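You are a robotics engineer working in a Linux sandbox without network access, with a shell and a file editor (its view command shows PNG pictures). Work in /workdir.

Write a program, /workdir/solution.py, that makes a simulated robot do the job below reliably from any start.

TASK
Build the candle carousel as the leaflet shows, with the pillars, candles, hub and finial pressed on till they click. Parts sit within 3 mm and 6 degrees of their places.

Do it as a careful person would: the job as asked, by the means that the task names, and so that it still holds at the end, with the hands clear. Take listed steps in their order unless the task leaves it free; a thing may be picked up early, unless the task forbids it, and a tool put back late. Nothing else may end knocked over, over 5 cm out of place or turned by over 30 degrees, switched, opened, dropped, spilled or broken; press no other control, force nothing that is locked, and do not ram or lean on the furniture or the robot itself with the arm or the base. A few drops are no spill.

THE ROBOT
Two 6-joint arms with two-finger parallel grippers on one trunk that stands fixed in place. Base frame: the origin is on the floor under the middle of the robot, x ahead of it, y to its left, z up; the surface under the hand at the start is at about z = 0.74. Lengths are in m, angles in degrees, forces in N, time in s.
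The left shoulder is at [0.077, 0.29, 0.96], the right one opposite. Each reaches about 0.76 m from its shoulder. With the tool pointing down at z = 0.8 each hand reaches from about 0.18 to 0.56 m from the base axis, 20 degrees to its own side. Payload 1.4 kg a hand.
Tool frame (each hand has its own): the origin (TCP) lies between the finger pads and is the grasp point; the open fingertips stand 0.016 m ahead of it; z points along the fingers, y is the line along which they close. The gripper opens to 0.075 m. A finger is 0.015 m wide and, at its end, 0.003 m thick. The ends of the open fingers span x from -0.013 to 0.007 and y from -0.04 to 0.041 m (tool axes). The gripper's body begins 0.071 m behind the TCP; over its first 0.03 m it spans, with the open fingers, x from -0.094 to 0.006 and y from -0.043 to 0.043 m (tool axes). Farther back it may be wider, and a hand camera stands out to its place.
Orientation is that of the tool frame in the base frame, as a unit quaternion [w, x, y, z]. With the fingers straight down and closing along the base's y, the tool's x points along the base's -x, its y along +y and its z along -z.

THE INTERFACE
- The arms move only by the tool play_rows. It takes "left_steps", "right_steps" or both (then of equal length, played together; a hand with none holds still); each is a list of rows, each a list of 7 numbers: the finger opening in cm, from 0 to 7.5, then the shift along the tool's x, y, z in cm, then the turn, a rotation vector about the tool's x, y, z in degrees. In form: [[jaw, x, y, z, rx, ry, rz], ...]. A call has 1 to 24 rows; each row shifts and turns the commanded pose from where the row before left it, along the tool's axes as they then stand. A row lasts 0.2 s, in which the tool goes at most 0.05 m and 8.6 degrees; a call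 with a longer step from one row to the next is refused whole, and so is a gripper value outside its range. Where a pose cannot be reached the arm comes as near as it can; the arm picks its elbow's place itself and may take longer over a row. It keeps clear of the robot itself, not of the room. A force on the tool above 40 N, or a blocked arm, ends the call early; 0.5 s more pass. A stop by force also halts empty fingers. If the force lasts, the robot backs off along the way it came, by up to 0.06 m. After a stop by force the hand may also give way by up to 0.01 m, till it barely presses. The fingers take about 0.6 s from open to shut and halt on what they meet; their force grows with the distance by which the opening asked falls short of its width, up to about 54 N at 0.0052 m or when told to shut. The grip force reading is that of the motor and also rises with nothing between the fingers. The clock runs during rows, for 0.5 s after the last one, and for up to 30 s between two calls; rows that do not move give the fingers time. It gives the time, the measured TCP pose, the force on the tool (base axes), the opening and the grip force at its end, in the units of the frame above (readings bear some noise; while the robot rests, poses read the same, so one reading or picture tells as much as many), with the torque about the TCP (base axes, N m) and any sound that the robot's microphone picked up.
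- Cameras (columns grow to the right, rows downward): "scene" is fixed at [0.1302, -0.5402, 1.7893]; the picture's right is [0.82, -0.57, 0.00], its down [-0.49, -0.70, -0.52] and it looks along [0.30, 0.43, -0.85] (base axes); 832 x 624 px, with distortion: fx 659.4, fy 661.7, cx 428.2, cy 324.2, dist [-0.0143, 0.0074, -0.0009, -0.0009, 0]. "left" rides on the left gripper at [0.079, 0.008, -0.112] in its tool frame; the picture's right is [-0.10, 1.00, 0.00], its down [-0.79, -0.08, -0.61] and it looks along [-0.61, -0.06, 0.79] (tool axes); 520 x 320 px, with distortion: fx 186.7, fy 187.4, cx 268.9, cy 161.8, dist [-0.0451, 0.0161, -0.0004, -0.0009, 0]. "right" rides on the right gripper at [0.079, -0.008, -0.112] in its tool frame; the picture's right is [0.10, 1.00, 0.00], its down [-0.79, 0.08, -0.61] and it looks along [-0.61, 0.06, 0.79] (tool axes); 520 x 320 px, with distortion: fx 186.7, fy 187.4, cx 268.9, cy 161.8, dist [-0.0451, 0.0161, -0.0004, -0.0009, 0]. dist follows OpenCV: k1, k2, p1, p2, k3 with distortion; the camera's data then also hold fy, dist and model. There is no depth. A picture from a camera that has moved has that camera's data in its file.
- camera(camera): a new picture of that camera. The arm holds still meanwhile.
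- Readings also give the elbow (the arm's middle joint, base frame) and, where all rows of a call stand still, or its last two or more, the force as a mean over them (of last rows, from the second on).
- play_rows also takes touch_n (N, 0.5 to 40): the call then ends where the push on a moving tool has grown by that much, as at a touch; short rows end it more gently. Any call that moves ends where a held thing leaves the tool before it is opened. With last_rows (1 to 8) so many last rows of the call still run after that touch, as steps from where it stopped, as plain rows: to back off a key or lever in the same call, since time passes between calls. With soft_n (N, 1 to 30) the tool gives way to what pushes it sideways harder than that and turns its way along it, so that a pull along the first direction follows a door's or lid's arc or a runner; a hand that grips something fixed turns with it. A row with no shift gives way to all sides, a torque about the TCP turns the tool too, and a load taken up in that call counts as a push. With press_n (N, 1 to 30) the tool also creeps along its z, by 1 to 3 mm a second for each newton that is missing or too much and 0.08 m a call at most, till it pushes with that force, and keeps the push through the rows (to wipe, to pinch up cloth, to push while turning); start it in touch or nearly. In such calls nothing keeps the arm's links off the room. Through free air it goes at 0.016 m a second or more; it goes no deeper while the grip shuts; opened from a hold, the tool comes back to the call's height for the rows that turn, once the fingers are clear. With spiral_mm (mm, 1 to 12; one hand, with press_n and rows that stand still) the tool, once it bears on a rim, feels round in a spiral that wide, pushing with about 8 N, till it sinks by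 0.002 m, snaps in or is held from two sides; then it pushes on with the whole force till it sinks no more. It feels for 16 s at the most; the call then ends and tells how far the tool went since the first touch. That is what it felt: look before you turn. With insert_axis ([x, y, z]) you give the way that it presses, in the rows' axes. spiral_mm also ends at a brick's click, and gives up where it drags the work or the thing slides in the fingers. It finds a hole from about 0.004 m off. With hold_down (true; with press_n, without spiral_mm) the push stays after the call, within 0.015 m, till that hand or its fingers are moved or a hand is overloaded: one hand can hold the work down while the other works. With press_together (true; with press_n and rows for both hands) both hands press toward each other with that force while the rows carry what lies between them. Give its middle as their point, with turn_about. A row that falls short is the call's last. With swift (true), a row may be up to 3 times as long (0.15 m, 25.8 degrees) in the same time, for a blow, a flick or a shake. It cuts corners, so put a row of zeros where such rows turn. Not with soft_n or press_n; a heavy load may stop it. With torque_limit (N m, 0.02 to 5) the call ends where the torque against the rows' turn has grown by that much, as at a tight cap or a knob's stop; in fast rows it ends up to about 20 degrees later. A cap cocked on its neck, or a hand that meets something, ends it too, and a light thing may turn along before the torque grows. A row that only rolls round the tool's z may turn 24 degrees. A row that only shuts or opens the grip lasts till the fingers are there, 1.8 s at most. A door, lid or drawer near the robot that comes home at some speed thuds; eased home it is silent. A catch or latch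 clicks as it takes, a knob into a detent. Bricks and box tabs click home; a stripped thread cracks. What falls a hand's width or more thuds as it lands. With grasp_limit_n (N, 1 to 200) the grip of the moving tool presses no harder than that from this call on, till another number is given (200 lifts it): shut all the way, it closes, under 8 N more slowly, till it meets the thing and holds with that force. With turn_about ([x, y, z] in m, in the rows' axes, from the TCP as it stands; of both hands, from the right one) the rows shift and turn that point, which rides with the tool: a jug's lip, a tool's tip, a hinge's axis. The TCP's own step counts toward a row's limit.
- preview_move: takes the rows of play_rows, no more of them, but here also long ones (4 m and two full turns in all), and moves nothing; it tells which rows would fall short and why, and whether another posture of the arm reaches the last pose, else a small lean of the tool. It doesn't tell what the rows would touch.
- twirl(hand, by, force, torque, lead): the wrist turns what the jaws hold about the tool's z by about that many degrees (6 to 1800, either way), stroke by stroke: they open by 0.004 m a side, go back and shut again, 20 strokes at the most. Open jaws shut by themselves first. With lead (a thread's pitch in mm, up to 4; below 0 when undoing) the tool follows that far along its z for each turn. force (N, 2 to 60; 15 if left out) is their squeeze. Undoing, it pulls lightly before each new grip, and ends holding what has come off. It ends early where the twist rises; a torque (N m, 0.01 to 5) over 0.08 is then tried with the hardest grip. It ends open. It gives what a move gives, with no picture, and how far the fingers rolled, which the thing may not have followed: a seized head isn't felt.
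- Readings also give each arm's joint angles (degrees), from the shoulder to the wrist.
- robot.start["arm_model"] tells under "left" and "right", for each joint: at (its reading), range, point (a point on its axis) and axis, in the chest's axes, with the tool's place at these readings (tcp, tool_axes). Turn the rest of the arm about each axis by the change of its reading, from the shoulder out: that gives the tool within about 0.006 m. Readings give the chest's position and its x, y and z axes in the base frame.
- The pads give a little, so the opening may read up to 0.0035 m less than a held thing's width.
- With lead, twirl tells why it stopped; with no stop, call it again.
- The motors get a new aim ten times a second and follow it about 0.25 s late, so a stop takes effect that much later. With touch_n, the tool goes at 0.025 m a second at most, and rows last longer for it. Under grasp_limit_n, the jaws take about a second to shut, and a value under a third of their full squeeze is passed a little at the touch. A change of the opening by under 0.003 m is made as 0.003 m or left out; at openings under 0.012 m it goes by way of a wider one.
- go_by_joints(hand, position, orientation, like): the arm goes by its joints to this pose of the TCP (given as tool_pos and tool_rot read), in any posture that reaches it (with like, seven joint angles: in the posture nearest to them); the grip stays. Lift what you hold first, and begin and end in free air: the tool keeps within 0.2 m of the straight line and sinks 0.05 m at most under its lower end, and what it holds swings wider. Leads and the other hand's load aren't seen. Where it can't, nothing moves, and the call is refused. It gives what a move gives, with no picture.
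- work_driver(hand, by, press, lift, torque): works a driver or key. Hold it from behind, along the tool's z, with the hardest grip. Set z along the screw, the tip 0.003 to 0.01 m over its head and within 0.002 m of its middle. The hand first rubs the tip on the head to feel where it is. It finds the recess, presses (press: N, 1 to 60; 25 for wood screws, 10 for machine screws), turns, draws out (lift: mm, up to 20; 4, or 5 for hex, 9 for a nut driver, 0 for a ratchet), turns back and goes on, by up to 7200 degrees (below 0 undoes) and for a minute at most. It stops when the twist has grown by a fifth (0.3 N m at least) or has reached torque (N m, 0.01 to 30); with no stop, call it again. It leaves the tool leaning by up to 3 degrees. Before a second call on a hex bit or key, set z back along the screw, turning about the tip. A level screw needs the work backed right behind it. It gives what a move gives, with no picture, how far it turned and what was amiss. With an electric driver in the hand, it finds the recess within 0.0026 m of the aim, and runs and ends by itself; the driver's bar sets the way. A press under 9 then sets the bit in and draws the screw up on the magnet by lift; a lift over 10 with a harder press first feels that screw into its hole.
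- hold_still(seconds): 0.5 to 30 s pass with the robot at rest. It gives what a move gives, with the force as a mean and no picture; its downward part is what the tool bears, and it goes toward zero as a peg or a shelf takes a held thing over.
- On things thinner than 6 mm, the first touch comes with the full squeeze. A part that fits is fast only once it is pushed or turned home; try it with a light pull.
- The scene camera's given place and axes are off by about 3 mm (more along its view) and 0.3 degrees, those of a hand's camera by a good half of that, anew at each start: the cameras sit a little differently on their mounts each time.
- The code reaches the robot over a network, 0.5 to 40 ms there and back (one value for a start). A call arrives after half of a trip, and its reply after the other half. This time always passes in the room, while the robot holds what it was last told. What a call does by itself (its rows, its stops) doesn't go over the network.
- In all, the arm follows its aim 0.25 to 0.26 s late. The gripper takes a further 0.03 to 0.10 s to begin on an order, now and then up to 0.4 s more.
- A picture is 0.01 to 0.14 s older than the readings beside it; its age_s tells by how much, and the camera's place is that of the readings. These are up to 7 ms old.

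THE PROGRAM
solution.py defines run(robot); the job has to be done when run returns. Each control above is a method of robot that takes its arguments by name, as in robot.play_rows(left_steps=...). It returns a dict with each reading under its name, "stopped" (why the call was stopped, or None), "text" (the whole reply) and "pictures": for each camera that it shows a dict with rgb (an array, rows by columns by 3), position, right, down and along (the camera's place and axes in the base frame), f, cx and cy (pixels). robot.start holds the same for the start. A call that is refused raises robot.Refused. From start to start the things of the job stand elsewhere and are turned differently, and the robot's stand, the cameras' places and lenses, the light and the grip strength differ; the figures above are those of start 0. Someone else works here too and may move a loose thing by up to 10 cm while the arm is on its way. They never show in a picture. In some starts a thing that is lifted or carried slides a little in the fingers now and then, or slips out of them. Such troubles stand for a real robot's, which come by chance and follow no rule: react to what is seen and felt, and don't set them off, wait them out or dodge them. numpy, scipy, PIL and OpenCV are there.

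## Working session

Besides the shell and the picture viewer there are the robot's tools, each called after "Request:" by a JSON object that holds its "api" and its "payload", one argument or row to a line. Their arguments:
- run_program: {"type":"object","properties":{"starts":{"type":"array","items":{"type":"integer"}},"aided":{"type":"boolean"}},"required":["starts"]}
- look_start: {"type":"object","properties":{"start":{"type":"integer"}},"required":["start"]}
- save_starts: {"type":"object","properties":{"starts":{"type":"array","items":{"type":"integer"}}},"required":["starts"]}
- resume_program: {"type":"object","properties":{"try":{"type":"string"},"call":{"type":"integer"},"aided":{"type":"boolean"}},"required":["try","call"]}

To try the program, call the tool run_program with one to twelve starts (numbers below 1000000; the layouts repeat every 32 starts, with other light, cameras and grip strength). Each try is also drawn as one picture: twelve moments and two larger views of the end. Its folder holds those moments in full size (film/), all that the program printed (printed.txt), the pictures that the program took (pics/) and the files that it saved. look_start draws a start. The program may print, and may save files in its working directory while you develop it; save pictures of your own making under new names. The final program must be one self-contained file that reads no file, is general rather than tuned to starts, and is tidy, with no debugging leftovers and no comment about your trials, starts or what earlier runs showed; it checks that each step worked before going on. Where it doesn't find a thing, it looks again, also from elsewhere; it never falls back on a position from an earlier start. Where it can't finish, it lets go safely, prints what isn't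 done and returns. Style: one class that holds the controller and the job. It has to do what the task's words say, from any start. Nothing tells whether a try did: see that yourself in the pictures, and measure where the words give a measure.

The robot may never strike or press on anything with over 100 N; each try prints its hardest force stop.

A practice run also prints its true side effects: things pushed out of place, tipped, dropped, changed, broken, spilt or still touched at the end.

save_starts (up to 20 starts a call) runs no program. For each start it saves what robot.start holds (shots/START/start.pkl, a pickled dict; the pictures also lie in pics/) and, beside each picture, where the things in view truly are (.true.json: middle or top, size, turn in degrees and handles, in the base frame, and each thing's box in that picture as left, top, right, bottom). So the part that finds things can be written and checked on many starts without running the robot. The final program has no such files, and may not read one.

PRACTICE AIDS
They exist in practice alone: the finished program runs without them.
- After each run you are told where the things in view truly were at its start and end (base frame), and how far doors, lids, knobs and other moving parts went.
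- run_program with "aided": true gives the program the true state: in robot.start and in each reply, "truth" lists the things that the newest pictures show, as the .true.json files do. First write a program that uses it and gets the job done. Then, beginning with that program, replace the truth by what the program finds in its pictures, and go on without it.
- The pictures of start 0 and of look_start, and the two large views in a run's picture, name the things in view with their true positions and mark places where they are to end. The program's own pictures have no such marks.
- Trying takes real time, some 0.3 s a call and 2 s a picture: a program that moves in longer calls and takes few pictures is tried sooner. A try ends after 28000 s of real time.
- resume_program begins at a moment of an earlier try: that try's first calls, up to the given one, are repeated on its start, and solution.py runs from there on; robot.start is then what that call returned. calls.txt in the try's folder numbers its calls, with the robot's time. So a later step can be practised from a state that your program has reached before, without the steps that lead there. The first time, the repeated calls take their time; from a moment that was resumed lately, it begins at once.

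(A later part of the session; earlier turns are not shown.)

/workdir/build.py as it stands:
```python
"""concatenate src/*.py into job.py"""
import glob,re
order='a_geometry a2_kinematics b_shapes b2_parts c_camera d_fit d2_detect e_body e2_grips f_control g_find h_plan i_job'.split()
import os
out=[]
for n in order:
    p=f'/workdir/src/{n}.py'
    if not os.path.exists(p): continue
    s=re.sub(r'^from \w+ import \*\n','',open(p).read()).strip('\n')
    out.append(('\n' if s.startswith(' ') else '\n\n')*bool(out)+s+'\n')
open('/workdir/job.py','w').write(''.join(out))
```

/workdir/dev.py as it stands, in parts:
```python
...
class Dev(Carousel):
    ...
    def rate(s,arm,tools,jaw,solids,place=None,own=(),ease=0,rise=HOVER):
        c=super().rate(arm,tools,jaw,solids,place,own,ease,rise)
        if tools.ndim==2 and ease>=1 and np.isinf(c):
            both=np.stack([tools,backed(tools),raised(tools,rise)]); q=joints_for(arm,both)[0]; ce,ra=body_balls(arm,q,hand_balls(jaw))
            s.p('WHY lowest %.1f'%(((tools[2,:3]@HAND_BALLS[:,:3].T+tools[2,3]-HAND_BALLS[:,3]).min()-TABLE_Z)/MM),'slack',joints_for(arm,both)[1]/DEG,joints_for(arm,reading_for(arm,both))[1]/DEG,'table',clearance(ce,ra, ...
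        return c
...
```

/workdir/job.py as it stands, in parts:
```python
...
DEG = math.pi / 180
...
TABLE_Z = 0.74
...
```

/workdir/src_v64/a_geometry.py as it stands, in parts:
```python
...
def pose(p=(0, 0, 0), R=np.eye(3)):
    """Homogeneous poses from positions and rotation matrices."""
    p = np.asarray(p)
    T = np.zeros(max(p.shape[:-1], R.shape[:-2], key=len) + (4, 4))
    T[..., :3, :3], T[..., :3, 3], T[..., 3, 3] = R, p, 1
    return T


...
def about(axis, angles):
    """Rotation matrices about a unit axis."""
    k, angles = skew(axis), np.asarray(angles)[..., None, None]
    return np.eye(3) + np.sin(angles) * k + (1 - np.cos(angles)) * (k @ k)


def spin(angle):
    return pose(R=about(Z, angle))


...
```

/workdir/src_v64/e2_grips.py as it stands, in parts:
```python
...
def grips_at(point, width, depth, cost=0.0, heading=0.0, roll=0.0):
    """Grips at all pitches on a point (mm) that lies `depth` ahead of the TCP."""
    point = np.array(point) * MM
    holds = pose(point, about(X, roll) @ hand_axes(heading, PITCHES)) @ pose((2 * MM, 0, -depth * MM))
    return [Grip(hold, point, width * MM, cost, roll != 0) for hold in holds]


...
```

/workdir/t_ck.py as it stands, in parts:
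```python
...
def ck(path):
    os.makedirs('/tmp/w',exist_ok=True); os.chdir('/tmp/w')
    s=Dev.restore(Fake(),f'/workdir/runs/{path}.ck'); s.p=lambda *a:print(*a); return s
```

```bash
cd /workdir && cat src/b2_parts.py src/e_body.py src/a2_kinematics.py
```

```text
from b_shapes import *
# ---------------------------------------------------------------- the kit, in mm

TABLE_Z = 0.74
THIRDS = np.arange(3) * 120 * DEG
SIXTHS = np.arange(6) * 60 * DEG
PILLAR_SPOTS = [tuple(polar(73.2, a + 90 * DEG)[:2]) for a in THIRDS]
CUP_SPOTS = [tuple(polar(98.2, a + 30 * DEG)[:2]) for a in THIRDS]
TREE_SPOTS = [tuple(polar(34, a + 90 * DEG)[:2]) for a in THIRDS]
RACK_COLUMNS = (-52, 0, 52)
TRAY_HOLES = [(x, y) for x in (-75, 75) for y in (-75, 0, 75)]
BLADE = [(40.6, 7.4), (61.3, 17.4), (103, 22.3), (108.6, 16.9)]


def kit_shapes():
    base = lathe([(0, 115.1), (15.7, 115.1)], BROWN) + lathe([(15.7, 8.6), (24.4, 8.6)], BRASS) + round_hole(24.4, 3.7)
    yoke = lathe([(9.7, 13.7), (24.1, 13.7)], BROWN) + round_hole(24.1, 4.7)
    turntable = lathe([(0, 3.5, STEEL), (23.8, 3.5), (23.8, 52.1), (32.5, 52.1), (32.5, 6.9), (118.5, 6.9),
                       (122.4, 8.6), (128.6, 3.7, STEEL), (197, 3.7)], PALE)
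    for pillar, cup, tree in zip(PILLAR_SPOTS, CUP_SPOTS, TREE_SPOTS):
        base += round_hole(15.7, 4.9, pillar) + round_hole(29.5, 6.7, cup)
        base += lathe([(15.7, 14.4), (18.4, 14.4), (18.4, 9.7), (29.5, 9.7)], BRASS, cup)
        yoke += lathe([(0, 14), (9.7, 14)], BROWN, pillar) + round_hole(9.7, 5.7, pillar)
        turntable += round_hole(32.5, 3.9, tree)
    rails = [box(x - 14, x + 14, -105.5, 105.5, 6, 24.3, TAN) for x in (-75, 75)]
    blade = prism(BLADE + [(x, -y) for x, y in BLADE[::-1]], -0.8, 0.8, PALE, pose((0, 0, 5.5), rot(X * 30 * DEG)))
    return {
        "base": make_shape(base, spacing=3),
        "rack": make_shape([cone for x, r in ((-55, 4.5), (0, 7.6), (55, 4.5)) for y in RACK_COLUMNS
                            for cone in round_hole(19.3, r, (x, y))], [box(-78, 78, -75, 75, 0, 19.3, TAN)], 3),
        "block": make_shape(round_hole(28.3, 4.5), [box(-40, 40, -40, 40, 0, 28.3, TAN)], 3),
        "tray": make_shape([], [box(-95.5, 95.5, -105.5, 105.5, 0, 6, TAN)] + rails
                           + [square_hole(24.3, 3.6, pose((*at, 0))) for at in TRAY_HOLES], 3),
        "turntable": make_shape(turntable, spacing=2),
        "tree": make_shape(lathe([(0, 3.5, BROWN), (8.6, 3.5), (8.6, 12.9), (19.7, 12.9), (26.5, 8.5), (26.5, 10.8),
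                                  (35.5, 10.8), (42.6, 4.6), (42.6, 7.8), (63.5, 0.3)], GREEN)),
        "pillar": make_shape(lathe([(0, 4.4), (8.5, 4.4), (8.5, 8.9), (15, 8.9, RED), (18.8, 8.9), (24, 8.9), (28, 6.5),
                                    (33.5, 8.6), (39, 7), (75, 8.2), (111, 7), (116.5, 8.6), (122, 6.5), (126.3, 8.9),
                                    (131, 8.9, RED), (134.9, 8.9), (140, 8.9), (140, 4.6), (149.5, 4.6)], PALE)),
        "candle": make_shape(lathe([(0, 6.9), (67, 6.9), (71.5, 3.5)], RED)),
        "yoke": make_shape(yoke, [prism([(17, 0), (14, 73.2), (-14, 73.2), (-17, 0)], 0, 9.7, BROWN, spin(a))
                                  for a in THIRDS], 2),
        "hub": make_shape(lathe([(0, 19.8), (11.8, 19.8), (11.8, 27.8), (29.2, 27.8), (29.2, 2.9, TAN),
                                 (40.7, 2.9)], RED),
                          [square_hole(29.2, 4.1, spin(a) @ pose((18.9, 0, 0))) for a in SIXTHS]),
        "vane": make_shape([], [box(-3.3, 3.3, -3.3, 3.3, -12, 0, PALE), box(-4.5, 42.3, -4.9, 4.9, 0, 10.7, PALE),
                                blade]),
        "leaflet": make_shape([], [box(0, 2, -210, 210, 0, 297, PAPER, pose(R=about(Y, 30 * DEG))),
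                                   box(0, 188, -210, 210, 0, 1, PAPER)], 6),
        "finial": make_shape(lathe([(0, 7.8), (12, 7.8), (17, 9.3), (23, 9.3), (31, 6.5), (46, 0.4)], BRASS)),
    }


SHAPES = kit_shapes()
from d2_detect import *
# ---------------------------------------------------------------- the robot's body and its clearance

# Sections of a finger in mm: z, the range of x, and how far its faces lie outside the jaw's gap.
FINGER = np.array([(16, -6.3, 3.8, 0, 3.3), (-5, -22.4, 3, 0, 7.3), (-53.5, -76, 7.8, 4.9, 21), (-72, -90, 8, 5, 23)])
TRUNK = make_shape([cone for y in (-300, 300) for cone in lathe([(858, 50), (990, 50)], DARK, (60, y))],
                   [box(-100, 173, -444, 444, 804, 858, DARK)], 100)
FAR = 0.04      # a clearance that counts as free


def finger_shape(sign):
    rings = [[(x0, sign * inner, z), (x1, sign * inner, z), (x1, sign * outer, z), (x0, sign * outer, z)]
             for z, x0, x1, inner, outer in FINGER]
    return make_shape([], [(np.array(b + a), DARK) for a, b in zip(rings, rings[1:])], 2)


def finger_balls():
    """Balls (x, y, z, radius) that fill the finger on the +y side of a shut gripper."""
    balls = []
    for z in (14.3, 10, 5, -1, -8, -17, -28, -42, -60):
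        x0, x1, inner, outer = (np.interp(-z, -FINGER[:, 0], column) for column in FINGER.T[1:])
        radius = (outer - inner) / 2
        count = round((x1 - x0) / (2 * radius + 3)) + 1
        balls += [(x, inner + radius, z, radius) for x in np.linspace(x0 + radius, x1 - radius, count)]
    return np.array(balls + [(-84, 14, -66, 16)]) * MM


FINGER_SHAPES = [finger_shape(1), finger_shape(-1)]
PALM_SHAPE = make_shape([], [box(-94, 6, -43, 43, -100, -64, DARK)], 4)
FINGER_BALLS = finger_balls()
HAND_BALLS = np.array([(x, y, -84, 22) for x in (-82, -57, -32, -8) for y in (-33, -11, 11, 33)]
                      + [(-44, 0, z, 36) for z in (-115, -145, -175)]
                      + [(x, 0, -122, 14) for x in (0, 20, 40, 60)] + [(85, 0, -120, 27)]) * MM


def finger_pair(opening):
    finger = FINGER_BALLS + [0, opening / 2, 0, 0]
    return np.vstack([finger, finger * [1, -1, 1, 1]])


def hand_balls(opening):
    return np.vstack([finger_pair(opening), HAND_BALLS])


def load_balls(load):
    """Balls on the edges of a held thing, in tool axes."""
    points = outline_points(load.shape, X)[0]
    points = points[np.unique((points / (7 * MM)).round(), axis=0, return_index=True)[1]]
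    return np.c_[apply(load.local, points), np.full(len(points), 2 * MM)]


def body_balls(arm, q, balls):
    """Centres (posture by ball) and radii of the balls that ride on the tool and of those on the links."""
    points, axes, T = linkage(arm, q)
    shoulder, elbow, knuckle, centre = (points[:, k] for k in (1, 2, 3, 4))
    links = [(elbow + share * (shoulder - elbow), 55) for share in (0, 0.3)]
    links += [(knuckle + share * (elbow - knuckle), 50) for share in (0, 0.25, 0.5, 0.75)]
    motor = -0.055 * SIDE[arm.name] * axes[:, 4]
    links += [(centre + motor, 42), ((centre + knuckle) / 2 + motor, 42)]
    riding = balls[:, :3] @ T[:, :3, :3].transpose(0, 2, 1) + T[:, None, :3, 3]
    return (np.concatenate([riding, np.stack([p for p, _ in links], 1)], 1),
            np.r_[balls[:, 3], [r * MM for _, r in links]])


def distance(shape, points):
    """How far points in its own frame lie outside a shape (an underestimate near sharp corners)."""
    best = np.full(len(points), np.inf)
    radial = {}
    for x, y, z0, z1, r0, r1, material in shape.cones:
        if material != HOLE:
            if (x, y) not in radial:
                radial[x, y] = np.hypot(points[:, 0] - x, points[:, 1] - y)
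            level = np.clip(points[:, 2], z0, z1)
            out, over = radial[x, y] - r0 - (r1 - r0) * (level - z0) / (z1 - z0), np.abs(points[:, 2] - level)
            best = np.minimum(best, np.where(over > 0, np.hypot(np.maximum(out, 0), over), np.maximum(out, level - z1)))
    for planes in shape.planes[shape.hull_material != HOLE]:
        best = np.minimum(best, (points @ planes[:, :3].T + planes[:, 3]).max(1))
    return best


def clearance(centres, radii, solids, bulk_weight=1.0):
    """For each posture, the least gap (up to FAR) between its balls and the table or the (shape, pose) pairs.

    The gaps of the big balls, which model the robot roughly, may be made to count for less.
    """
    gaps = np.minimum(centres[..., 2] - TABLE_Z - radii, FAR)
    flat, radii = centres.reshape(-1, 3), np.broadcast_to(radii, gaps.shape).ravel()
    gaps, xs = gaps.ravel(), np.ascontiguousarray(flat.T)
    for shape, T in solids:
        outline = apply(T, shape.edge_points)
        low, high = outline.min(0) - FAR, outline.max(0) + FAR
        near = np.flatnonzero((xs[2] - radii < high[2]) & (np.abs(2 * xs[1] - low[1] - high[1])
                                                          < high[1] - low[1] + 2 * radii))
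        near = near[np.abs(2 * xs[0, near] - low[0] - high[0]) < high[0] - low[0] + 2 * radii[near]]
        if len(near):
            gaps[near] = np.minimum(gaps[near], distance(shape, apply(inv(T), flat[near])) - radii[near])
    gaps = np.where((radii > 15 * MM) & (gaps < FAR), bulk_weight * gaps, gaps)
    return gaps.reshape(centres.shape[:2]).min(1)


PARKED = np.array([-55, -5, 75, 65, 90, 0]) * DEG
BULK = np.array([(0, 0, -10, 50), (-45, 0, -65, 75), (-44, 0, -150, 45), (85, 0, -120, 35)]) * MM


def stride_for(room):
    return np.clip(0.008 + 0.9 * room, 0.01, 0.042)


def posture_path(arm, corners):
    """Postures along straight lines in joint space, and a length in which the tool's turn counts too."""
    q = np.vstack([corners[0]] + [np.linspace(a, b, math.ceil(np.abs((b - a) * LEVERS).sum() / 0.025) + 2)[1:]
                                  for a, b in zip(corners, corners[1:])])
    T = linkage(arm, q)[2]
    turns = np.linalg.norm(np.diff(T[:, :3, :3], axis=0), axis=(1, 2)) / math.sqrt(2)
    steps = np.maximum(np.linalg.norm(np.diff(T[:, :3, 3], axis=0), axis=1), 0.3 * turns)
    return q, np.r_[0, np.cumsum(np.maximum(steps, 0.2 * np.abs(np.diff(q, axis=0)).max(1)) + 1e-6)]


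LEVERS = np.array([0.5, 0.4, 0.35, 0.2, 0.15, 0.1])


def via_postures(arm, start, goal, rng):
    """Batches of ever more roundabout choices of postures to pass between two poses."""
    def within_reach(*tools):
        q, slack = joints_for(arm, np.array(tools))
        return [list(q)] if slack.min() > 3 * DEG else []

    def lifted(T, height, back):
        return raised(T, height) @ pose(-back * Z)

    plans = [[]]
    for top in (0, 0.87, 0.95, 1.02):
        for back in (0, 0.06):
            plans += within_reach(*(lifted(T, max(0.03, top - T[2, 3] - back), back) for T in (start, goal)))
    yield plans
    ends = joints_for(arm, np.array([start, goal]))[0]
    for _ in range(8):
        plans = []
        for _ in range(40):
            aside = [pose(polar(*rng.uniform(0, (0.14 * rng.integers(2), 6.3, 0.02)))) @ T for T in (start, goal)]
            out, back = (sum(within_reach(T) + within_reach(lifted(T, *rng.uniform(0, (0.2, 0.1)))), []) for T in aside)
            middle = ends[0] + rng.random(6) * (ends[1] - ends[0]) + rng.normal(0, 12 * DEG, 6)
            middle[1:3] += rng.random() * (PARKED[1:3] - middle[1:3])
            middle = np.clip(middle, JOINT_RANGE[:, 0] + 8 * DEG, JOINT_RANGE[:, 1] - 8 * DEG)
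            plans.append(out + [middle] * rng.integers(2) + back[::-1])
        yield plans
from a_geometry import *
# ---------------------------------------------------------------- arm kinematics

SIDE = {"left": -1, "right": 1}
SHOULDER = np.array([0.0201, 0, 0.0409])                    # from the first joint
UPPER_ARM, FOREARM, WRIST_LINK = 0.264, np.array([0.245, 0, 0.06]), 0.0741
WRIST_TO_TCP = np.array([0.0441, 0, 0.1663])                # tool axes
FLANGE_TO_TOOL = np.array([[0, 0, 1], [0, 1, 0], [-1, 0, 0.0]])
JOINT_RANGE = np.array([(-110, 110), (-30, 118), (2, 175), (-88, 88), (2, 178), (-118, 118)]) * DEG


def linkage(arm, q):
    """Points and axes of the six joints, and the tool's pose, for an array of joint angles."""
    side, q = SIDE[arm.name], np.moveaxis(q, -1, 0)
    turret = about(Z, side * q[0])
    upper = turret @ about(Y, q[1])
    fore = upper @ about(Y, q[2] - math.pi / 2)
    link = fore @ about(Y, q[3])
    wrist = link @ about(Z, -side * (q[4] - math.pi / 2))
    tool = wrist @ about(X, side * q[5]) @ FLANGE_TO_TOOL
    shoulder = arm.foot + turret @ SHOULDER
    elbow = shoulder + UPPER_ARM * upper[..., 2]
    knuckle = elbow + fore @ FOREARM
    centre = knuckle + WRIST_LINK * link[..., 0]
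    points = np.stack([arm.foot + 0 * centre, shoulder, elbow, knuckle, centre, centre], -2)
    axes = np.stack([side * turret[..., 2], *[turret[..., 1]] * 3, -side * link[..., 2], side * wrist[..., 0]], -2)
    return points, axes, pose(centre + tool @ WRIST_TO_TCP, tool)


def joints_for(arm, T):
    """Joint angles for an array of tool poses, and how far (rad) they stay from limits and full stretch."""
    side = SIDE[arm.name]
    centre = T[..., :3, 3] - T[..., :3, :3] @ WRIST_TO_TCP - arm.foot
    heading = np.arctan2(centre[..., 1], centre[..., 0])
    M = about(Z, -heading) @ T[..., :3, :3] @ FLANGE_TO_TOOL.T
    pitch, swivel = np.arctan2(-M[..., 2, 0], M[..., 0, 0]), np.arcsin(np.clip(M[..., 1, 0], -1, 1))
    roll = np.arctan2(-M[..., 1, 2], M[..., 1, 1])
    out = np.hypot(centre[..., 0], centre[..., 1]) - SHOULDER[0] - WRIST_LINK * np.cos(pitch)
    up = centre[..., 2] - SHOULDER[2] + WRIST_LINK * np.sin(pitch)
    length, kink = np.linalg.norm(FOREARM), math.atan2(FOREARM[2], FOREARM[0])
    cosine = (out ** 2 + up ** 2 - UPPER_ARM ** 2 - length ** 2) / (2 * UPPER_ARM * length)
    bend = np.arccos(np.clip(cosine, -1, 1))
    q2 = np.arctan2(out, up) - np.arctan2(length * np.sin(bend), UPPER_ARM + length * np.cos(bend))
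    q3 = bend + kink
    q = np.stack([side * heading, q2, q3, pitch - q2 - q3 + math.pi / 2, math.pi / 2 - side * swivel, side * roll], -1)
    room = np.minimum(q - JOINT_RANGE[:, 0], JOINT_RANGE[:, 1] - q).min(-1)
    return q, np.minimum(room, np.where(cosine < 1, 0.5 * (bend - 12 * DEG), -cosine))


# The readings miss joint offsets, sag under the arm's weight, offsets of tool and foot, and a passing slack.
LINK_MASSES = ((2, 0.65), (3, 0.6), (4, 0.35), (5, 0.7))     # the joint at which each lies, kg
SAG = np.array([0, 0, 0.5, 1.0]) * DEG                      # per N m, joints 2 to 5
SLACK = np.r_[[0.7 * MM] * 3, [0.25 * DEG] * 3]
ARM_SPREAD = np.r_[np.array([1, 1, 1, 2.5, 2.5, 2.5]) * DEG, np.array([0.15, 0.2, 1, 1.5]) * DEG,
                   [1.5 * MM] * 3, [0.5 * DEG] * 3, [5 * MM] * 3, [0.4 * DEG] * 3, SLACK]


def error_basis(arm, q):
    """How each of the errors above nudges the tool at these joint angles."""
    points, axes, T = linkage(arm, q)
    tcp, R = T[..., :3, 3], T[..., :3, :3]
    jacobian = np.concatenate([np.cross(axes, tcp[..., None, :] - points), axes], -1).swapaxes(-1, -2)
    centres = np.concatenate([points[..., :5, :], (tcp - R @ [0.044, 0, 0.1])[..., None, :]], -2)
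    torque = sum((np.cross(centres[..., at, None, :] - points, -9.81 * mass * Z) * axes).sum(-1) * (np.arange(6) < at)
                 for at, mass in LINK_MASSES)
    tool, foot, same = (np.tile(np.eye(6), q.shape[:-1] + (1, 1)) for _ in range(3))
    tool[..., :3, :3] = tool[..., 3:, 3:] = R
    foot[..., :3, 3:] = -skew(tcp - arm.foot)
    return np.concatenate([jacobian, (jacobian * torque[..., None, :])[..., 1:5], tool, foot, same], -1)


def reading_for(arm, T):
    """What the arm reads when its tool truly has the poses T."""
    reading = T
    for _ in range(2):
        reading = nudged(T, -error_basis(arm, joints_for(arm, reading)[0]) @ arm.hand.error)
    return reading


GIVE = np.array([0.75, 0.75, 0.75, 6.3, 6.3, 6.3]) * DEG     # of the soft joints, per N m


def straining(arm, tool, point, force):
    """The commands under which the soft arm, its tool truly at this pose, bears straight down at a point."""
    points, axes, _ = linkage(arm, joints_for(arm, tool)[0])
    torques = np.multiply.outer(force, np.cross(point - points, axes)[:, 2])
    return linkage(arm, joints_for(arm, reading_for(arm, tool))[0] + torques * GIVE)[2]


def softness(arm, q):
    """How far the command has to lead the tool for each newton that it bears down with."""
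    points, axes, T = linkage(arm, q)
    return np.cross(T[..., None, :3, 3] - points, axes)[..., 2] ** 2 @ GIVE


def tool_pose(reply, name):
    return pose(reply[name + "_tool_pos"], Rotation.from_quat(np.roll(reply[name + "_tool_rot"], -1)).as_matrix())
```

```bash
cd /workdir && cat t_ck.py t_why.py dev.py sol_dev.py; sed -n 775,830p runs/064_start208/log.txt | cut -c1-220
```

```text
"""load a checkpoint offline: from t_ck import *; s=ck('043_start9/c893')"""
from dev import *
class Fake:
    start=None; Refused=Exception
def ck(path):
    os.makedirs('/tmp/w',exist_ok=True); os.chdir('/tmp/w')
    s=Dev.restore(Fake(),f'/workdir/runs/{path}.ck'); s.p=lambda *a:print(*a); return s
from t_ck import *
s=ck(sys.argv[1]); s.table[0,0]=float(sys.argv[3])*MM if len(sys.argv)>3 else s.table[0,0]
for part in [p for p in s.loose() if p.kind==sys.argv[2]]:
    st=s.station(part,s.spot(part)); G=GRIPS[part.kind]
    print(part.T[:3,3]/MM,'yaw %.0f'%(yaw_of(part.T)/DEG),'feasible grips',np.isfinite(st.costs).sum(1),st.costs.min(1))
    for a in range(2):
        print('  ',' | '.join('%d %.0f %s%s %.1f'%(G[k].point[0]/MM if part.kind=='vane' else G[k].point[2]/MM,G[k].cost*10,G[k].hold[:3,2].round(1),'a'*G[k].askew,st.costs[a,k]) for k in np.argsort(st.costs[a])[:12] if np.isfinite(st.costs[a,k])))
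    for c in (0,40,200):
        m=s.plan(part,c); print('  plan',c,round(m.cost,1),m.part and (m.arm.name,m.grip.hold[:3,2].round(1),m.place.host and m.place.host.kind,m.place.T[:3,3]/MM))
"""development helpers: logging subclass, overlays"""
import sys,os,time,pickle; sys.path.insert(0,'/workdir')
from job import *
np.set_printoptions(precision=1,suppress=True,linewidth=190)
def draw(view,things,scale=2,crop=None,only=None,col=(0,255,255)):
    im=cv2.resize(np.clip(view.image[...,::-1],0,255).astype(np.uint8),None,fx=scale,fy=scale,interpolation=cv2.INTER_CUBIC)
    eye=view.T[:3,3]; solids=[(t.shape,t.T) for t in things]
    for t,(sh,T) in zip(things,solids):
        if only is not None and t not in only: continue
        p,_=outline_points(sh,apply(inv(T),eye)); p=apply(T,p)
        uv=project(view,p); ok=in_picture(view,uv)
        if not ok.any(): continue
        p=p[ok];uv=uv[ok]
        dep=cast(solids,eye,unit(p-eye))[0]
        for u in uv[dep>np.linalg.norm(p-eye,axis=1)-1e-3]:
            x,y=np.round((u+0.5)*scale-0.5).astype(int); im[y:y+1+(scale>4),x:x+1+(scale>4)]=col
    if crop is not None:
        x,y,w=crop; pad=int(w*scale)+2
        im=cv2.copyMakeBorder(im,pad,pad,pad,pad,0); x0=int((np.clip(x,0,view.image.shape[1])-w/2)*scale)+pad;y0=int((np.clip(y,0,view.image.shape[0])-w/2)*scale)+pad
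        im=im[y0:y0+int(w*scale),x0:x0+int(w*scale)]
    return im
def tile(ims,cols,out='/workdir/v/m.png'):
    h=max(i.shape[0] for i in ims);w=max(i.shape[1] for i in ims);rows=(len(ims)+cols-1)//cols
    M=np.zeros((rows*h,cols*w,3),np.uint8)
    for k,i in enumerate(ims): M[k//cols*h:k//cols*h+i.shape[0],k%cols*w:k%cols*w+i.shape[1]]=i
    cv2.imwrite(out,M)
def extra(r):
    std=('t:','left_','right_','chest','left joints','right joints')
    return ' | '.join(l for l in r['text'].split('\n') if l and not l.startswith(std) and (not l.startswith('stops so') or r['stopped']))
def mm(d): return np.r_[d[:3]/MM,d[3:]/DEG]
class Counted:
    def __init__(s,r): s.r=r; s.calls=0; s.start=r.start; s.Refused=r.Refused; s.spent=0
    def __getattr__(s,n):
        f=getattr(s.r,n)
        def g(*a,**k):
            s.calls+=1; t=time.time()
            try:
                s.last=f(*a,**k); return s.last
            finally: s.spent+=time.time()-t
        return g
class _P(pickle.Pickler):
    def persistent_id(s,o):
        if isinstance(o,Shape):
            for k,v in _shapes().items():
                if v is o: return k
class _U(pickle.Unpickler):
    def persistent_load(s,k): return _shapes()[k]
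def _shapes(): return {**SHAPES,'f0':FINGER_SHAPES[0],'f1':FINGER_SHAPES[1],'palm':PALM_SHAPE}
class Halt(Exception): pass
MAXTROUBLE,MAXREAL,STOPAT=36,3600,()
class Dev(Carousel):
    def checkpoint(s,name):
        d={k:v for k,v in s.__dict__.items() if k not in('robot','f','last','survey','tried')}; d['tried']=[]; d['calls']=s.robot.calls
        _P(open(f'{name}.ck','wb')).dump(d); s.p('CHECKPOINT',name,'call',s.robot.calls,'real %.0f robot %.0f'%(time.time()-s.t0,s.robot.spent))
    @classmethod
    def restore(c,robot,path):
        s=c.__new__(c); s.__dict__.update(_U(open(path,'rb')).load()); s.robot=Counted(robot); s.robot.calls=s.calls; s.troubles=0; s.__dict__.setdefault('setbacks',0)
        if 'pressings' not in s.__dict__:
            s.pressings={t:(.1 if t.kind=='pillar' else 1.5) for t in s.kit if t.seat}
            for k,(h,ps,dp,f) in SEATS.items():
                for p,at in zip(s.seats[k],ps): p.at,p.depth,p.force=at,dp,f; p.__dict__.pop('clicks',None)
        s.__dict__.setdefault('snaps',s.__dict__.get('clicks',0)); s.__dict__.setdefault('pops',0); s.__dict__.setdefault('served',set()); s.__dict__.setdefault('patience',15)
        for a in s.arms: a.force=np.zeros(3)
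        s.__dict__.setdefault('casts',dict.fromkeys(('scene','left','right'),np.array([115.,130,106])))
        for k,v in dict(rates={},surveyed=True,inspected=False,time=0,restless=set(),homes=set(),attempt=pose(),failures=[]).items(): s.__dict__.setdefault(k,v)
        for k,(h,ps,dp,f) in SEATS.items():
            for p,at in zip(s.seats[k],ps): p.at,p.depth,p.force=at,dp,f
        s.f=open('log.txt','w'); s.t0=time.time(); os.makedirs('looks',exist_ok=True)
        seen=set()
        def walk(o):
            if id(o) in seen: return
            seen.add(id(o))
            if isinstance(o,Frame) and len(o.rows): o.error=s.state[o.rows[0]:o.rows[-1]+1]
            if isinstance(o,(list,tuple,set)): [walk(x) for x in o]
            elif isinstance(o,dict): [walk(x) for x in list(o.values())+list(o)]
            elif hasattr(o,'__dataclass_fields__') and not isinstance(o,Shape): [walk(x) for x in vars(o).values()]
        walk([v for k,v in s.__dict__.items() if k not in('robot','f')])
        if int(os.path.basename(os.path.dirname(path))[:3])<27:
            for a in s.arms:
                for j in ((0,5) if a.name=='left' else (4,)):
                    k=a.hand.rows[j]; s.state[k]*=-1; s.covariance[k]*=-1; s.covariance[:,k]*=-1
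                a.hand.basis=error_basis(a,a.joints)
        return s
    verbose=True
    def __init__(s,robot):
        s.f=open('log.txt','w'); s.n=0; s.t0=time.time(); s.t=0; os.makedirs('looks',exist_ok=True)
        super().__init__(Counted(robot))
    def note(s,*a):
        if a[0]=='STEP':
            s.f.write('\n'); s.checkpoint('c%d'%s.robot.calls); s.tried=[]
        s.p('  ',*a)
        s.troubles=getattr(s,'troubles',0)+(a[0] in('TROUBLE','REPRESS'))
        if s.troubles>MAXTROUBLE or time.time()-s.t0>MAXREAL or a[0]=='STEP' and a[1] in STOPAT or os.path.exists('/workdir/STOP'): raise Halt(a)
    def p(s,*a): print(f'[{s.t:.0f}]',*a,file=s.f,flush=True)
    def play(s,arm,targets,**o):
        try: ok=super().play(arm,targets,**o); r=s.robot.last
        except Trouble:
            r=s.robot.last; s.p('HELD UP',r['stopped'],extra(r),arm.hand.T[:3,3]/MM,r[arm.name+'_ft_force']); raise
        s.t=r['t']; s.last=r
        pickle.dump((arm.name,arm.foot,arm.command,arm.hand.anchor,arm.hand.T,r[arm.name+'_ft_force'],r[arm.name+'_ft_torque'],r['t'],bool(o)),open('plays.pkl','ab'))
        if s.verbose or extra(r): s.p(' play',arm.name[0],len(targets),o or '','at',arm.hand.T[:3,3]/MM,'w',round(arm.opening/MM,1),extra(r)[:200])
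        return ok
    def rate(s,arm,tools,jaw,solids,place=None,own=(),ease=0,rise=HOVER):
        c=super().rate(arm,tools,jaw,solids,place,own,ease,rise)
        if tools.ndim==2 and ease>=1 and np.isinf(c):
            both=np.stack([tools,backed(tools),raised(tools,rise)]); q=joints_for(arm,both)[0]; ce,ra=body_balls(arm,q,hand_balls(jaw))
            s.p('WHY lowest %.1f'%(((tools[2,:3]@HAND_BALLS[:,:3].T+tools[2,3]-HAND_BALLS[:,3]).min()-TABLE_Z)/MM),'slack',joints_for(arm,both)[1]/DEG,joints_for(arm,reading_for(arm,both))[1]/DEG,'table',clearance(ce,ra,[],0.5)/MM,[(np.round(T[:3,3],3).tolist(),(clearance(ce,ra,[(sh,T)],0.5)/MM).round(1).tolist()) for sh,T in solids if (clearance(ce,ra,[(sh,T)],0.5)<np.minimum(clearance(ce,ra,[],0.5)-1e-4,3*MM)).any()],tools[:3,3]/MM,tools[:3,2].round(2).tolist(),tools[:3,1].round(2).tolist())
        return c
    def picture(s,arm=None):
        v=super().picture(arm); s.n+=1; v.cache['n']=s.n; return v
    def snap(s,v,tag=''):
        th=s.things+s.robot_parts
        pickle.dump(dict(image=np.clip(v.image,0,255).astype(np.uint8),K=v.K,dist=v.dist,T=v.T,tag=tag,things=[(t.kind,t.T) for t in th],hands=[a.hand.T for a in s.arms]),open(f'looks/{v.cache["n"]:03d}.pkl','wb'))
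    def align(s,v):
        arm=next((a for a in s.arms if a.camera is v.camera),None); before=arm.hand.T if arm else s.scene.T; t=time.time()
        super().align(v); f=v.cache['found']
        s.p('LOOK',v.cache['n'],arm.name if arm else 'scene','moved',mm(gap(before,arm.hand.T if arm else s.scene.T)),'%.2fs'%(time.time()-t),' '.join('%s %.2f/%d'%(o.thing.kind[:4],*agreement([o])) for o in f if len(o.points)>15 and (agreement([o])[0]<.55 or arm and o.thing is arm.load)))
        s.snap(v); return v
def load_look(path):
    d=pickle.load(open(path,'rb')); v=View(d['image'].astype(np.float32),d['K'],d['dist'],Frame(d['T'])); th=[];k=0
    for kind,T in d['things']:
        sh=FINGER_SHAPES[k%2] if kind=='finger' else PALM_SHAPE if kind=='palm' else SHAPES[kind]; k+=kind=='finger'
        th.append(Frame(T,None,kind,sh))
    return v,th,d
import sys; sys.path.insert(0,'/workdir')
import os
os.environ['OMP_NUM_THREADS']=os.environ['OPENBLAS_NUM_THREADS']='1'
from dev import *
import traceback
RESUME={}
def run(robot):
    ck=RESUME.get(int(os.getcwd().split('start')[-1]))
    if ck: s=Dev.restore(robot,'/workdir/runs/'+ck); s.patience=40
    else: s=Dev(robot)
    s.verbose=False; import job; job.print=lambda *a: None if a[0]=='Setback:' else print(*a)
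    try: s.run()
    except Halt as h: print('HALT',h)
    except Exception: s.p(traceback.format_exc()); print(traceback.format_exc()[-300:])
    print('real %.0fs robot %.0fs clicks %d'%(time.time()-s.t0,s.t,s.snaps-s.pops))
[1333] LOOK 231 left moved [-0.4 -0.2 -0.   0.   0.  -0.1] 0.40s vane 0.57/112
[1333]    load 0.57/112
[1343]    down 13 0.2,-0.5,2.5/0.0 0.7,-0.6,1.7/0.0 1.2,-0.8,1.7/0.0 1.4,-1.1,1.6/0.6 1.0,-0.7,0.8/1.1 1.2,-0.6,1.1/1.1 2.4,-0.4,1.2/1.7
[1345] LOOK 232 scene moved [ 0. -0. -0.  0.  0.  0.] 2.29s 
[1345]    pick turntable [0. 0. 0. 0. 0. 0.] 5 0 201
[1345] LOOK 233 left moved [ 0.3  1.1  0.2  0.1 -0.1  0.2] 1.82s vane 0.57/117
[1345]    load 0.57/117
[1353]    down 8 -1.2,-0.9,2.1/0.0 1.8,-2.3,1.7/0.0 1.7,-1.6,1.6/0.6 1.8,-1.4,1.3/1.1 0.3,-0.6,0.9/1.7
[1355]    pick turntable [0. 0. 0. 0. 0. 0.] 5 0 154
[1355] LOOK 234 left moved [-0.4 -0.4  0.6 -0.  -0.  -0.2] 1.18s vane 0.59/111
[1355]    load 0.59/111
[1363]    down 9 2.3,-0.8,2.6/0.0 1.2,0.7,2.3/0.0 2.3,-0.8,2.0/0.6 1.2,0.8,1.6/1.1 -0.7,1.3,1.0/1.7 -0.9,0.9,1.0/1.7
[1365]    pick turntable [0. 0. 0. 0. 0. 0.] 5 0 222
[1365] LOOK 235 left moved [-0.1 -0.1 -0.2  0.1  0.  -0.1] 0.51s vane 0.60/108
[1365]    load 0.60/108
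[1374]    down 11 -0.1,0.1,1.1/0.0 1.1,0.5,-1.9/0.0 0.8,-0.1,-4.8/0.0 0.5,0.3,-9.3/0.0 1.4,-0.1,-11.3/0.0
[1374]    home [0.7 2.4 0.7] [ 0.1 -0.1 -0.2] soft 6.1
[1376]    push 2.5 [0.8 1.  0.3] 0
[1378] LOOK 236 left moved [-0.1 -0.9 -0.3  0.   0.  -0.2] 2.34s 
[1378]    RELEASED vane 0.79/136 [ 0.6 -0.2  1.3] tilt 2.3

[1378] CHECKPOINT c974 call 974 real 1759 robot 711
[1378]    STEP vane
[1378] LOOK 237 scene moved [ 0. -0. -0.  0.  0. -0.] 0.72s 
[1378]    SEARCH vane [906.4 402.4 740. ] left
[1378] LOOK 238 scene moved [ 0. -0.  0.  0.  0.  0.] 0.91s 
[1378]    SIGHT vane 1.26 new [906.  402.4 751.1] False 
[1378]    TROUBLE the hands cannot get at the vane

[1378] CHECKPOINT c977 call 977 real 1764 robot 713
[1378]    STEP vane
[1378] LOOK 239 scene moved [ 0. -0.  0.  0.  0. -0.] 0.65s 
[1378]    SEARCH vane [905.9 402.4 740. ] left
[1378] LOOK 240 scene moved [ 0. -0.  0.  0.  0.  0.] 1.27s 
[1378]    SIGHT vane 1.28 new [905.4 401.3 752.7] False 
[1378]    TROUBLE the hands cannot get at the vane

[1378] CHECKPOINT c980 call 980 real 1769 robot 715
[1378]    STEP vane
[1378] LOOK 241 scene moved [ 0. -0.  0.  0.  0. -0.] 1.23s 
[1378]    SEARCH vane [905.3 401.4 740. ] left
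[1378] LOOK 242 scene moved [ 0. -0.  0.  0.  0.  0.] 0.92s 
[1378]    SIGHT vane 1.28 new [906.  402.3 751.3] False 
[1378]    TROUBLE the hands cannot get at the vane

[1378] CHECKPOINT c983 call 983 real 1775 robot 718
[1378]    STEP vane
[1378] LOOK 243 scene moved [ 0. -0.  0.  0.  0. -0.] 0.61s 
[1378]    SEARCH vane [905.8 402.3 740. ] left
[1378] LOOK 244 scene moved [ 0. -0.  0.  0.  0.  0.] 0.74s 
[1378]    SIGHT vane 1.26 new [905.4 401.2 752.8] False 
[1378]    TROUBLE the hands cannot get at the vane

[1378] CHECKPOINT c986 call 986 real 1781 robot 720
[1378]    STEP vane
[1378] LOOK 245 scene moved [ 0. -0.  0.  0.  0.  0.] 1.19s 
```

```bash
cd /workdir && ls -d runs/*_start16 runs/*_start48 runs/*_start80 runs/*_start208 runs/*_start21 runs/*_start53 runs/*_start213 runs/*_start25 runs/*_start57 runs/*_start217 runs/*_start9 runs/*_start105 runs/*_start201 2>/dev/null; for d in runs/*_start16 runs/*_start208; do echo $d; grep -h "SIGHT vane" $d/log.txt | awk '{print}' | grep -E "\[ ?(7[6-9]|8|9)[0-9][0-9]?\.[0-9]" | cut -c1-120 | head -6; done; cat exp_pinch.py | head -60
```

```text
runs/034_start21
runs/035_start21
runs/037_start21
runs/043_start16
runs/043_start9
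runs/045_start16
runs/045_start9
runs/046_start16
runs/047_start16
runs/047_start21
runs/047_start9
runs/048_start57
runs/049_start25
runs/050_start25
runs/053_start21
runs/053_start25
runs/053_start80
runs/054_start25
runs/054_start80
runs/055_start16
runs/055_start25
runs/055_start80
runs/056_start105
runs/057_start105
runs/062_start105
runs/063_start105
runs/064_start201
runs/064_start208
runs/064_start213
runs/064_start217
runs/043_start16
[0]    SIGHT vane 1.23 new [786.3 257.9 751.7] False 
[15]    SIGHT vane 1.24 was 0.01 [853.7 280.1 752.3] False [67.5 22.3  0.5]
[21]    SIGHT vane 0.99 was 0.16 [874.7 297.9 751.6] False [20.8 17.8 -0.4]
[28]    SIGHT vane 1.22 was 0.04 [894.7 325.2 752.1] False [20.4 27.1  0.6]
[39]    SIGHT vane 1.24 was 0.15 [909.7 373.8 751.2] False [15.  48.4 -0.7]
[62]    SIGHT vane 1.27 was 0.01 [876.2 473.8 752.1] False [-34.1 100.1   0.6]
runs/045_start16
[0]    SIGHT vane 1.23 new [786.3 257.9 751.7] False 
[15]    SIGHT vane 1.25 was 0.01 [852.2 279.1 751.6] False [65.9 21.2 -0.2]
[30]    SIGHT vane 1.25 was 0.04 [897.9 330.7 752.9] False [45.6 51.6  1.3]
[34]    SIGHT vane 1.20 was 0.26 [906.5 350.4 751.1] False [ 8.4 19.7 -2.1]
[57]    SIGHT vane 1.28 was 0.03 [890.2 455.2 752.2] False [-19.4  72.8  -1.9]
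[57]    SIGHT vane 1.29 was 0.11 [867.6 482.8 751.5] False [-22.6  27.6  -0.7]
runs/046_start16
[61]    SIGHT vane 1.00 was 0.04 [882.2 467.2 751.8] False [-25.3  85.   -2. ]
[81]    SIGHT vane 0.95 was 0.05 [802.1 514.2 751.2] False [-41.   14.2  -2.3]
runs/047_start16
[0]    SIGHT vane 1.23 new [786.3 257.9 751.7] False 
[15]    SIGHT vane 1.22 was 0.01 [850.6 278.  752.9] False [64.3 20.2  1.2]
[27]    SIGHT vane 1.28 was 0.07 [892.1 320.3 753.7] False [25.  27.2 -0.2]
[32]    SIGHT vane 1.28 was 0.20 [899.6 343.  753.3] False [ 7.4 22.8 -0.6]
[57]    SIGHT vane 1.27 was 0.03 [907.1 416.  751.6] False [ 7.2 73.1 -1.9]
runs/055_start16
[0]    SIGHT vane 1.23 new [791.1 258.  751.6] False 
[18]    SIGHT vane 1.26 was 0.03 [863.6 287.5 752.8] False [32.9 18.8  1.2]
[30]    SIGHT vane 1.20 was 0.09 [898.3 330.7 753.6] False [18.  23.8  0. ]
[35]    SIGHT vane 1.21 was 0.22 [903.7 353.2 753.5] False [ 5.3 22.9 -0.5]
[42]    SIGHT vane 1.13 was 0.43 [903.7 384.6 754.2] False [ 0.8 31.3  1. ]
[59]    SIGHT vane 1.27 was 0.08 [908.8 406.6 751.4] False [ 0.1 25.2 -4. ]
runs/064_start208
[0]    SIGHT vane 1.14 new [782.1 243.6 752. ] False 
[63]    SIGHT vane 1.24 was 0.04 [906.5 401.7 751.3] False [ 41.4 -63.6  -0.7]
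[1378]    SIGHT vane 1.28 new [905.4 401.3 752.7] False 
[1378]    SIGHT vane 1.26 new [905.4 401.2 752.8] False 
[1378]    SIGHT vane 1.28 new [905.5 401.3 752.8] False 
[1378]    SIGHT vane 1.28 new [905.4 401.3 752.7] False 
import sys; sys.path.insert(0,'/workdir')
import os
os.environ['OMP_NUM_THREADS']=os.environ['OPENBLAS_NUM_THREADS']='1'
from dev import *
import traceback
class X(Dev):
    def advance(s,kind):
        for p in s.loose():
            if p.kind in('tree','vane','yoke') and p.parent is None and s.grip_cost(p,p.T,s.solids(p))>20:
                m=s.plan_pinch(p,s.solids(p)); s.note('HARD',p.kind,p.T[:3,3]/MM,m.cost)
                if m.part: return s.carry(m)
        if getattr(s,'idle',0)>2: raise Halt('done')
        s.idle=getattr(s,'idle',0)+1; s.read(s.robot.hold_still(seconds=12))
def run(robot):
    s=X(robot)
    s.verbose=False; import job; job.print=lambda *a: None if a[0]=='Setback:' else print(*a)
    try: s.run()
    except Halt as h: print('HALT',h)
    except Exception: s.p(traceback.format_exc()); print(traceback.format_exc()[-300:])
    print('real %.0fs robot %.0fs'%(time.time()-s.t0,s.t))
```

```bash
cd /workdir && for d in runs/057_start105 runs/062_start105 runs/063_start105 runs/064_start201 runs/049_start25 runs/050_start25 runs/053_start25 runs/054_start25 runs/055_start25 runs/064_start217 runs/048_start57; do echo $d; grep -h -E "SIGHT vane|CATCH|cannot get" $d/log.txt | grep -E "CATCH|cannot|\[ ?(7|8|9)[0-9][0-9]\.[0-9]? " | cut -c1-110 | awk 'NR<=4{print} {l=$0} END{print "  last:",l}'; done; cat src/a_geometry.py | head -125
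```

```text
runs/057_start105
[0]    SIGHT vane 1.29 new [701.3 273.  752.3] False 
[0]    CATCH [650.3 383.8 751.9] rate 2.1 cost 1.6 due 20.4 left [ 0.7  0.2 -0.7] [0.2 0.8 0.5]
[33]    SIGHT vane 1.02 was 0.12 [702.7 356.2 753.5] False [24.7 -9.7  1.5]
[45]    SIGHT vane 1.28 was 0.02 [760.9 365.9 752.3] False [58.2  9.6 -1.2]
  last: [182]    CATCH [438.4 506.3 752.9] rate 2.1 cost 3.9 due 203.3 left [ 0.  -0.3  1. ] [-0.5 -0.8 -0.2]
runs/062_start105
[0]    CATCH [681.8 368.7 752.3] rate 2.1 cost 3.3 due 28.4 left [ 0.6 -0.  -0.8] [0.7 0.6 0.5]
[40]    SIGHT vane 1.20 was 0.27 [737.3 359.2 751.8] False [16.9  1.1 -0.5]
[47]    SIGHT vane 1.09 was 0.05 [767.2 366.7 751.8] False [29.9  7.5  0.1]
[61]    SIGHT vane 1.25 was 0.01 [821.8 406.5 753.3] False [54.5 39.8  1.5]
  last: [1253]    TROUBLE the hands cannot get at the vane
runs/063_start105
[0]    SIGHT vane 1.29 new [701.3 273.  752.3] False 
[0]    CATCH [667.7 374.4 752.6] rate 2.1 cost 2.1 due 24.6 left [ 0.7  0.1 -0.7] [0.4 0.8 0.5]
  last: [0]    CATCH [667.7 374.4 752.6] rate 2.1 cost 2.1 due 24.6 left [ 0.7  0.1 -0.7] [0.4 0.8 0.5]
runs/064_start201
[0]    SIGHT vane 1.27 new [703.3 285.9 752.4] False 
[0]    CATCH [666.2 383.6 752.4] rate 2.2 cost 2.0 due 21.3 left [ 0.7  0.2 -0.7] [0.3 0.8 0.5]
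  last: [0]    CATCH [666.2 383.6 752.4] rate 2.2 cost 2.0 due 21.3 left [ 0.7  0.2 -0.7] [0.3 0.8 0.5]
runs/049_start25
[14]    SIGHT vane 1.28 was 0.03 [721.8 379.4 752.5] False [ 37.9 -53.5  -0.2]
[22]    SIGHT vane 1.04 was 0.07 [756.6 356.3 752. ] False [ 34.8 -23.1  -0.5]
[31]    SIGHT vane 1.18 new [796.1 348.5 752.5] False 
[62]    SIGHT vane 1.24 new [914.6 416.2 751. ] False 
  last: [1128]    SIGHT vane 0.98 new [790.4 348.1 751.1] False 
runs/050_start25
[13]    SIGHT vane 1.27 was 0.03 [719.6 381.5 751.7] False [ 35.6 -51.4  -1.1]
[19]    SIGHT vane 1.19 was 0.17 [738.8 364.4 752.8] False [ 19.3 -17.1   1.1]
[34]    SIGHT vane 1.17 was 0.03 [807.  350.9 751.8] False [ 68.1 -13.5  -1. ]
[90]    SIGHT vane 1.27 was 0.45 [820.4 351.9 751.7] False [14.7 -0.1 -2.5]
  last: [90]    SIGHT vane 1.27 was 0.45 [820.4 351.9 751.7] False [14.7 -0.1 -2.5]
runs/053_start25
[15]    SIGHT vane 1.28 was 0.02 [726.1 376.3 752.1] False [ 41.7 -56.8   0.4]
[31]    SIGHT vane 1.12 was 0.01 [793.5 350.8 752. ] False [ 67.4 -25.5  -0.2]
[37]    SIGHT vane 1.14 was 0.08 [811.9 351.8 753.6] False [17.3  0.9  2.4]
[1037]    SIGHT vane 1.27 new [851.8 361.  755.6] False 
  last: [1226]    TROUBLE the hands cannot get at the vane
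runs/054_start25
[0]    CATCH [709.5 393.8 751.9] rate 2.2 cost inf None
[0]    CATCH [577.7 316.7 752.3] rate 2.2 cost 2.3 ('left', array([ 0.4,  0.6, -0.7]), array([-0.4,  0.8,  0.4
[16]    SIGHT vane 1.09 was 0.13 [724.9 368.3 753.3] False [ 15.3 -25.4   0.9]
[31]    SIGHT vane 1.27 was 0.02 [794.1 350.1 753. ] False [ 69.3 -18.   -0.3]
  last: [74]    SIGHT vane 1.17 was 0.22 [930.2 468.1 753.4] False [11.3 44.8 -0.3]
runs/055_start25
[0]    CATCH [622.5 207.3 752.3] rate 2.2 cost 6.5 due 35.7 left [ 0.7  0.1 -0.7] [0.3 0.8 0.5]
[46]    SIGHT vane 1.30 new [831.7 354.  752.3] False 
  last: [46]    SIGHT vane 1.30 new [831.7 354.  752.3] False 
runs/064_start217
[0]    CATCH [570.7 268.4 754. ] rate 2.1 cost 0.3 due 21.1 left [ 0.8  0.3 -0.6] [0.1 0.9 0.5]
[42]    SIGHT vane 1.26 was 0.18 [796.7 358.5 752.8] False [-35.4  -5.4   0.2]
[1027]    CATCH [547.3 576.8 752.3] rate 2.5 cost 0.7 due 1046.7 left [-0.5  0.4 -0.8] [ 0.1 -0.9 -0.5]
[1106]    SIGHT vane 1.11 new [797.1 360.1 752.3] False 
  last: [1149]    TROUBLE the hands cannot get at the vane
runs/048_start57
  last: 
"""Builds the candle carousel with two soft arms and three cameras.

The parts are found by fitting solid models to the pictures' colours and edges. One joint estimate holds the errors of
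the arms, the cameras and all parts, and every picture narrows it. Grips, regrips and ways are planned among the
models. Each step is checked by the jaws' gap, by pictures and by the clicks that are heard, and is repeated if it
has not worked.
"""
import functools
import itertools
import math
from dataclasses import dataclass, field, replace

import cv2
import numpy as np
from scipy.spatial import ConvexHull
from scipy.spatial.transform import Rotation

MM = 1e-3
DEG = math.pi / 180
X, Y, Z = np.eye(3)
HANDS = ("left", "right")

# ---------------------------------------------------------------- poses


def unit(v):
    return v / np.maximum(np.linalg.norm(v, axis=-1, keepdims=True), 1e-12)


def within(v, length):
    """The vector, shortened to that length if it is longer."""
    return unit(v) * min(np.linalg.norm(v), length)


def skew(v):
    return np.cross(np.eye(3), np.asarray(v, float)[..., None, :])


def rot(v):
    """Rotation matrices of rotation vectors."""
    v = np.asarray(v, float)
    if v.ndim == 1:
        return cv2.Rodrigues(v)[0]
    return Rotation.from_rotvec(v.reshape(-1, 3)).as_matrix().reshape(v.shape + (3,))


def rotvec(R):
    return Rotation.from_matrix(R).as_rotvec()


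def pose(p=(0, 0, 0), R=np.eye(3)):
    """Homogeneous poses from positions and rotation matrices."""
    p = np.asarray(p)
    T = np.zeros(max(p.shape[:-1], R.shape[:-2], key=len) + (4, 4))
    T[..., :3, :3], T[..., :3, 3], T[..., 3, 3] = R, p, 1
    return T


def inv(T):
    return pose(-T[:3, :3].T @ T[:3, 3], T[:3, :3].T)


def apply(T, points):
    return np.asarray(points) @ T[:3, :3].T + T[:3, 3]


def about(axis, angles):
    """Rotation matrices about a unit axis."""
    k, angles = skew(axis), np.asarray(angles)[..., None, None]
    return np.eye(3) + np.sin(angles) * k + (1 - np.cos(angles)) * (k @ k)


def spin(angle):
    return pose(R=about(Z, angle))


def nudged(T, d):
    """T shifted by d[:3] and turned about its own origin by d[3:], in the outer axes."""
    return pose(T[..., :3, 3] + d[..., :3], rot(d[..., 3:]) @ T[..., :3, :3])


def gap(A, B):
    """The nudge that takes pose A to pose B."""
    return np.r_[B[:3, 3] - A[:3, 3], rotvec(B[:3, :3] @ A[:3, :3].T)]


def line(start, end, stride):
    """Poses in even steps along the straight way from one pose to another."""
    way = gap(start, end)
    count = math.ceil(max(np.linalg.norm(way[:3]) / stride, np.linalg.norm(way[3:]) / min(6 * stride, 0.145), 0.5))
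    return list(nudged(start, np.linspace(0, 1, count + 1)[1:, None] * way))


def raised(T, height):
    return pose(Z * height) @ T


def swing(a, b):
    """The smallest rotation that takes direction a to direction b."""
    axis = np.cross(a, b)
    return rot(unit(axis) * math.atan2(np.linalg.norm(axis), a @ b))


def yaw_of(T):
    return math.atan2(T[1, 0], T[0, 0])


def tilt_of(T):
    return math.acos(np.clip(T[2, 2], -1, 1))


def wrap(angle, period=2 * math.pi):
    return (angle + period / 2) % period - period / 2


def polar(radius, angle, z=0.0):
    return np.array([radius * math.cos(angle), radius * math.sin(angle), z])


def hand_axes(heading, pitch=0.0):
    """Tool axes with level jaws; a positive pitch swings the fingers from down toward the heading."""
    return about(Z, heading) @ about(-Y, pitch) @ np.diag([-1.0, 1, -1])grep: runs/048_start57/log.txt: No such file or directory
```

```bash
cd /workdir && export OMP_NUM_THREADS=1 && python3 build.py && cat > t_rake.py <<'E'
from t_ck import *
s=ck('064_start208/c25'); arm=s.arms[0]; print(arm.foot)
for z in (110,132):
  for pitch in (0,10,20,30,40,50,60,-20,-30,-40):
    g=[g for g in grips_at((0,0,z),16.5,3)][13+pitch//10]
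    best=None
    tilts=np.arange(20,86,5)*DEG
    Ts=pose(R=about(-Y,tilts))[:,None]@spin(np.arange(36)*10*DEG)
    for r in np.arange(0.72,0.95,0.005):
        tools=pose(arm.foot*(1,1,0)+[r,0,TABLE_Z+.004])@Ts@g.hold
        c=s.rate(arm,tools,0.017,[],rise=0.03)
        if np.isfinite(c).any():
            i=np.unravel_index(c.argmin(),c.shape); best=(r,tilts[i[0]]/DEG,i[1]*10,c.min())
    print(z,pitch,best)
E
python3 t_rake.py
```

```text
[0.1 0.3 0.9]
110 0 (np.float64(0.8600000000000001), np.float64(75.0), np.int64(290), np.float64(1.7338410504194517))
110 10 (np.float64(0.8650000000000001), np.float64(75.0), np.int64(270), np.float64(2.9243154315518627))
110 20 (np.float64(0.8650000000000001), np.float64(70.0), np.int64(70), np.float64(1.9552267464149984))
110 30 (np.float64(0.8550000000000001), np.float64(70.0), np.int64(90), np.float64(0.7813730853242762))
110 40 (np.float64(0.8400000000000001), np.float64(65.0), np.int64(80), np.float64(0.9948054999895666))
110 50 (np.float64(0.8200000000000001), np.float64(29.999999999999996), np.int64(10), np.float64(1.0507663893768964))
110 60 (np.float64(0.8150000000000001), np.float64(25.0), np.int64(10), np.float64(2.6274399947540807))
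110 -20 (np.float64(0.8300000000000001), np.float64(80.0), np.int64(300), np.float64(2.6271138605273636))
110 -30 (np.float64(0.805), np.float64(80.0), np.int64(310), np.float64(0.8050906182129274))
110 -40 (np.float64(0.785), np.float64(85.0), np.int64(0), np.float64(2.475454953756635))
132 0 (np.float64(0.8800000000000001), np.float64(70.0), np.int64(100), np.float64(0.7299975548507832))
132 10 (np.float64(0.8850000000000001), np.float64(70.0), np.int64(90), np.float64(0.4465497234158308))
132 20 (np.float64(0.8850000000000001), np.float64(70.0), np.int64(90), np.float64(0.4985505960632564))
132 30 (np.float64(0.8800000000000001), np.float64(75.0), np.int64(90), np.float64(1.9524477511823064))
132 40 (np.float64(0.8650000000000001), np.float64(70.0), np.int64(80), np.float64(1.242393725756612))
132 50 (np.float64(0.8450000000000001), np.float64(35.0), np.int64(10), np.float64(0.8758926142763588))
132 60 (np.float64(0.8400000000000001), np.float64(29.999999999999996), np.int64(10), np.float64(1.6233222229041295))
132 -20 (np.float64(0.8500000000000001), np.float64(75.0), np.int64(280), np.float64(0.9361739519951))
132 -30 (np.float64(0.8250000000000001), np.float64(80.0), np.int64(310), np.float64(0.573162752064382))
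132 -40 (np.float64(0.805), np.float64(85.0), np.int64(0), np.float64(1.4271121025140754))
```

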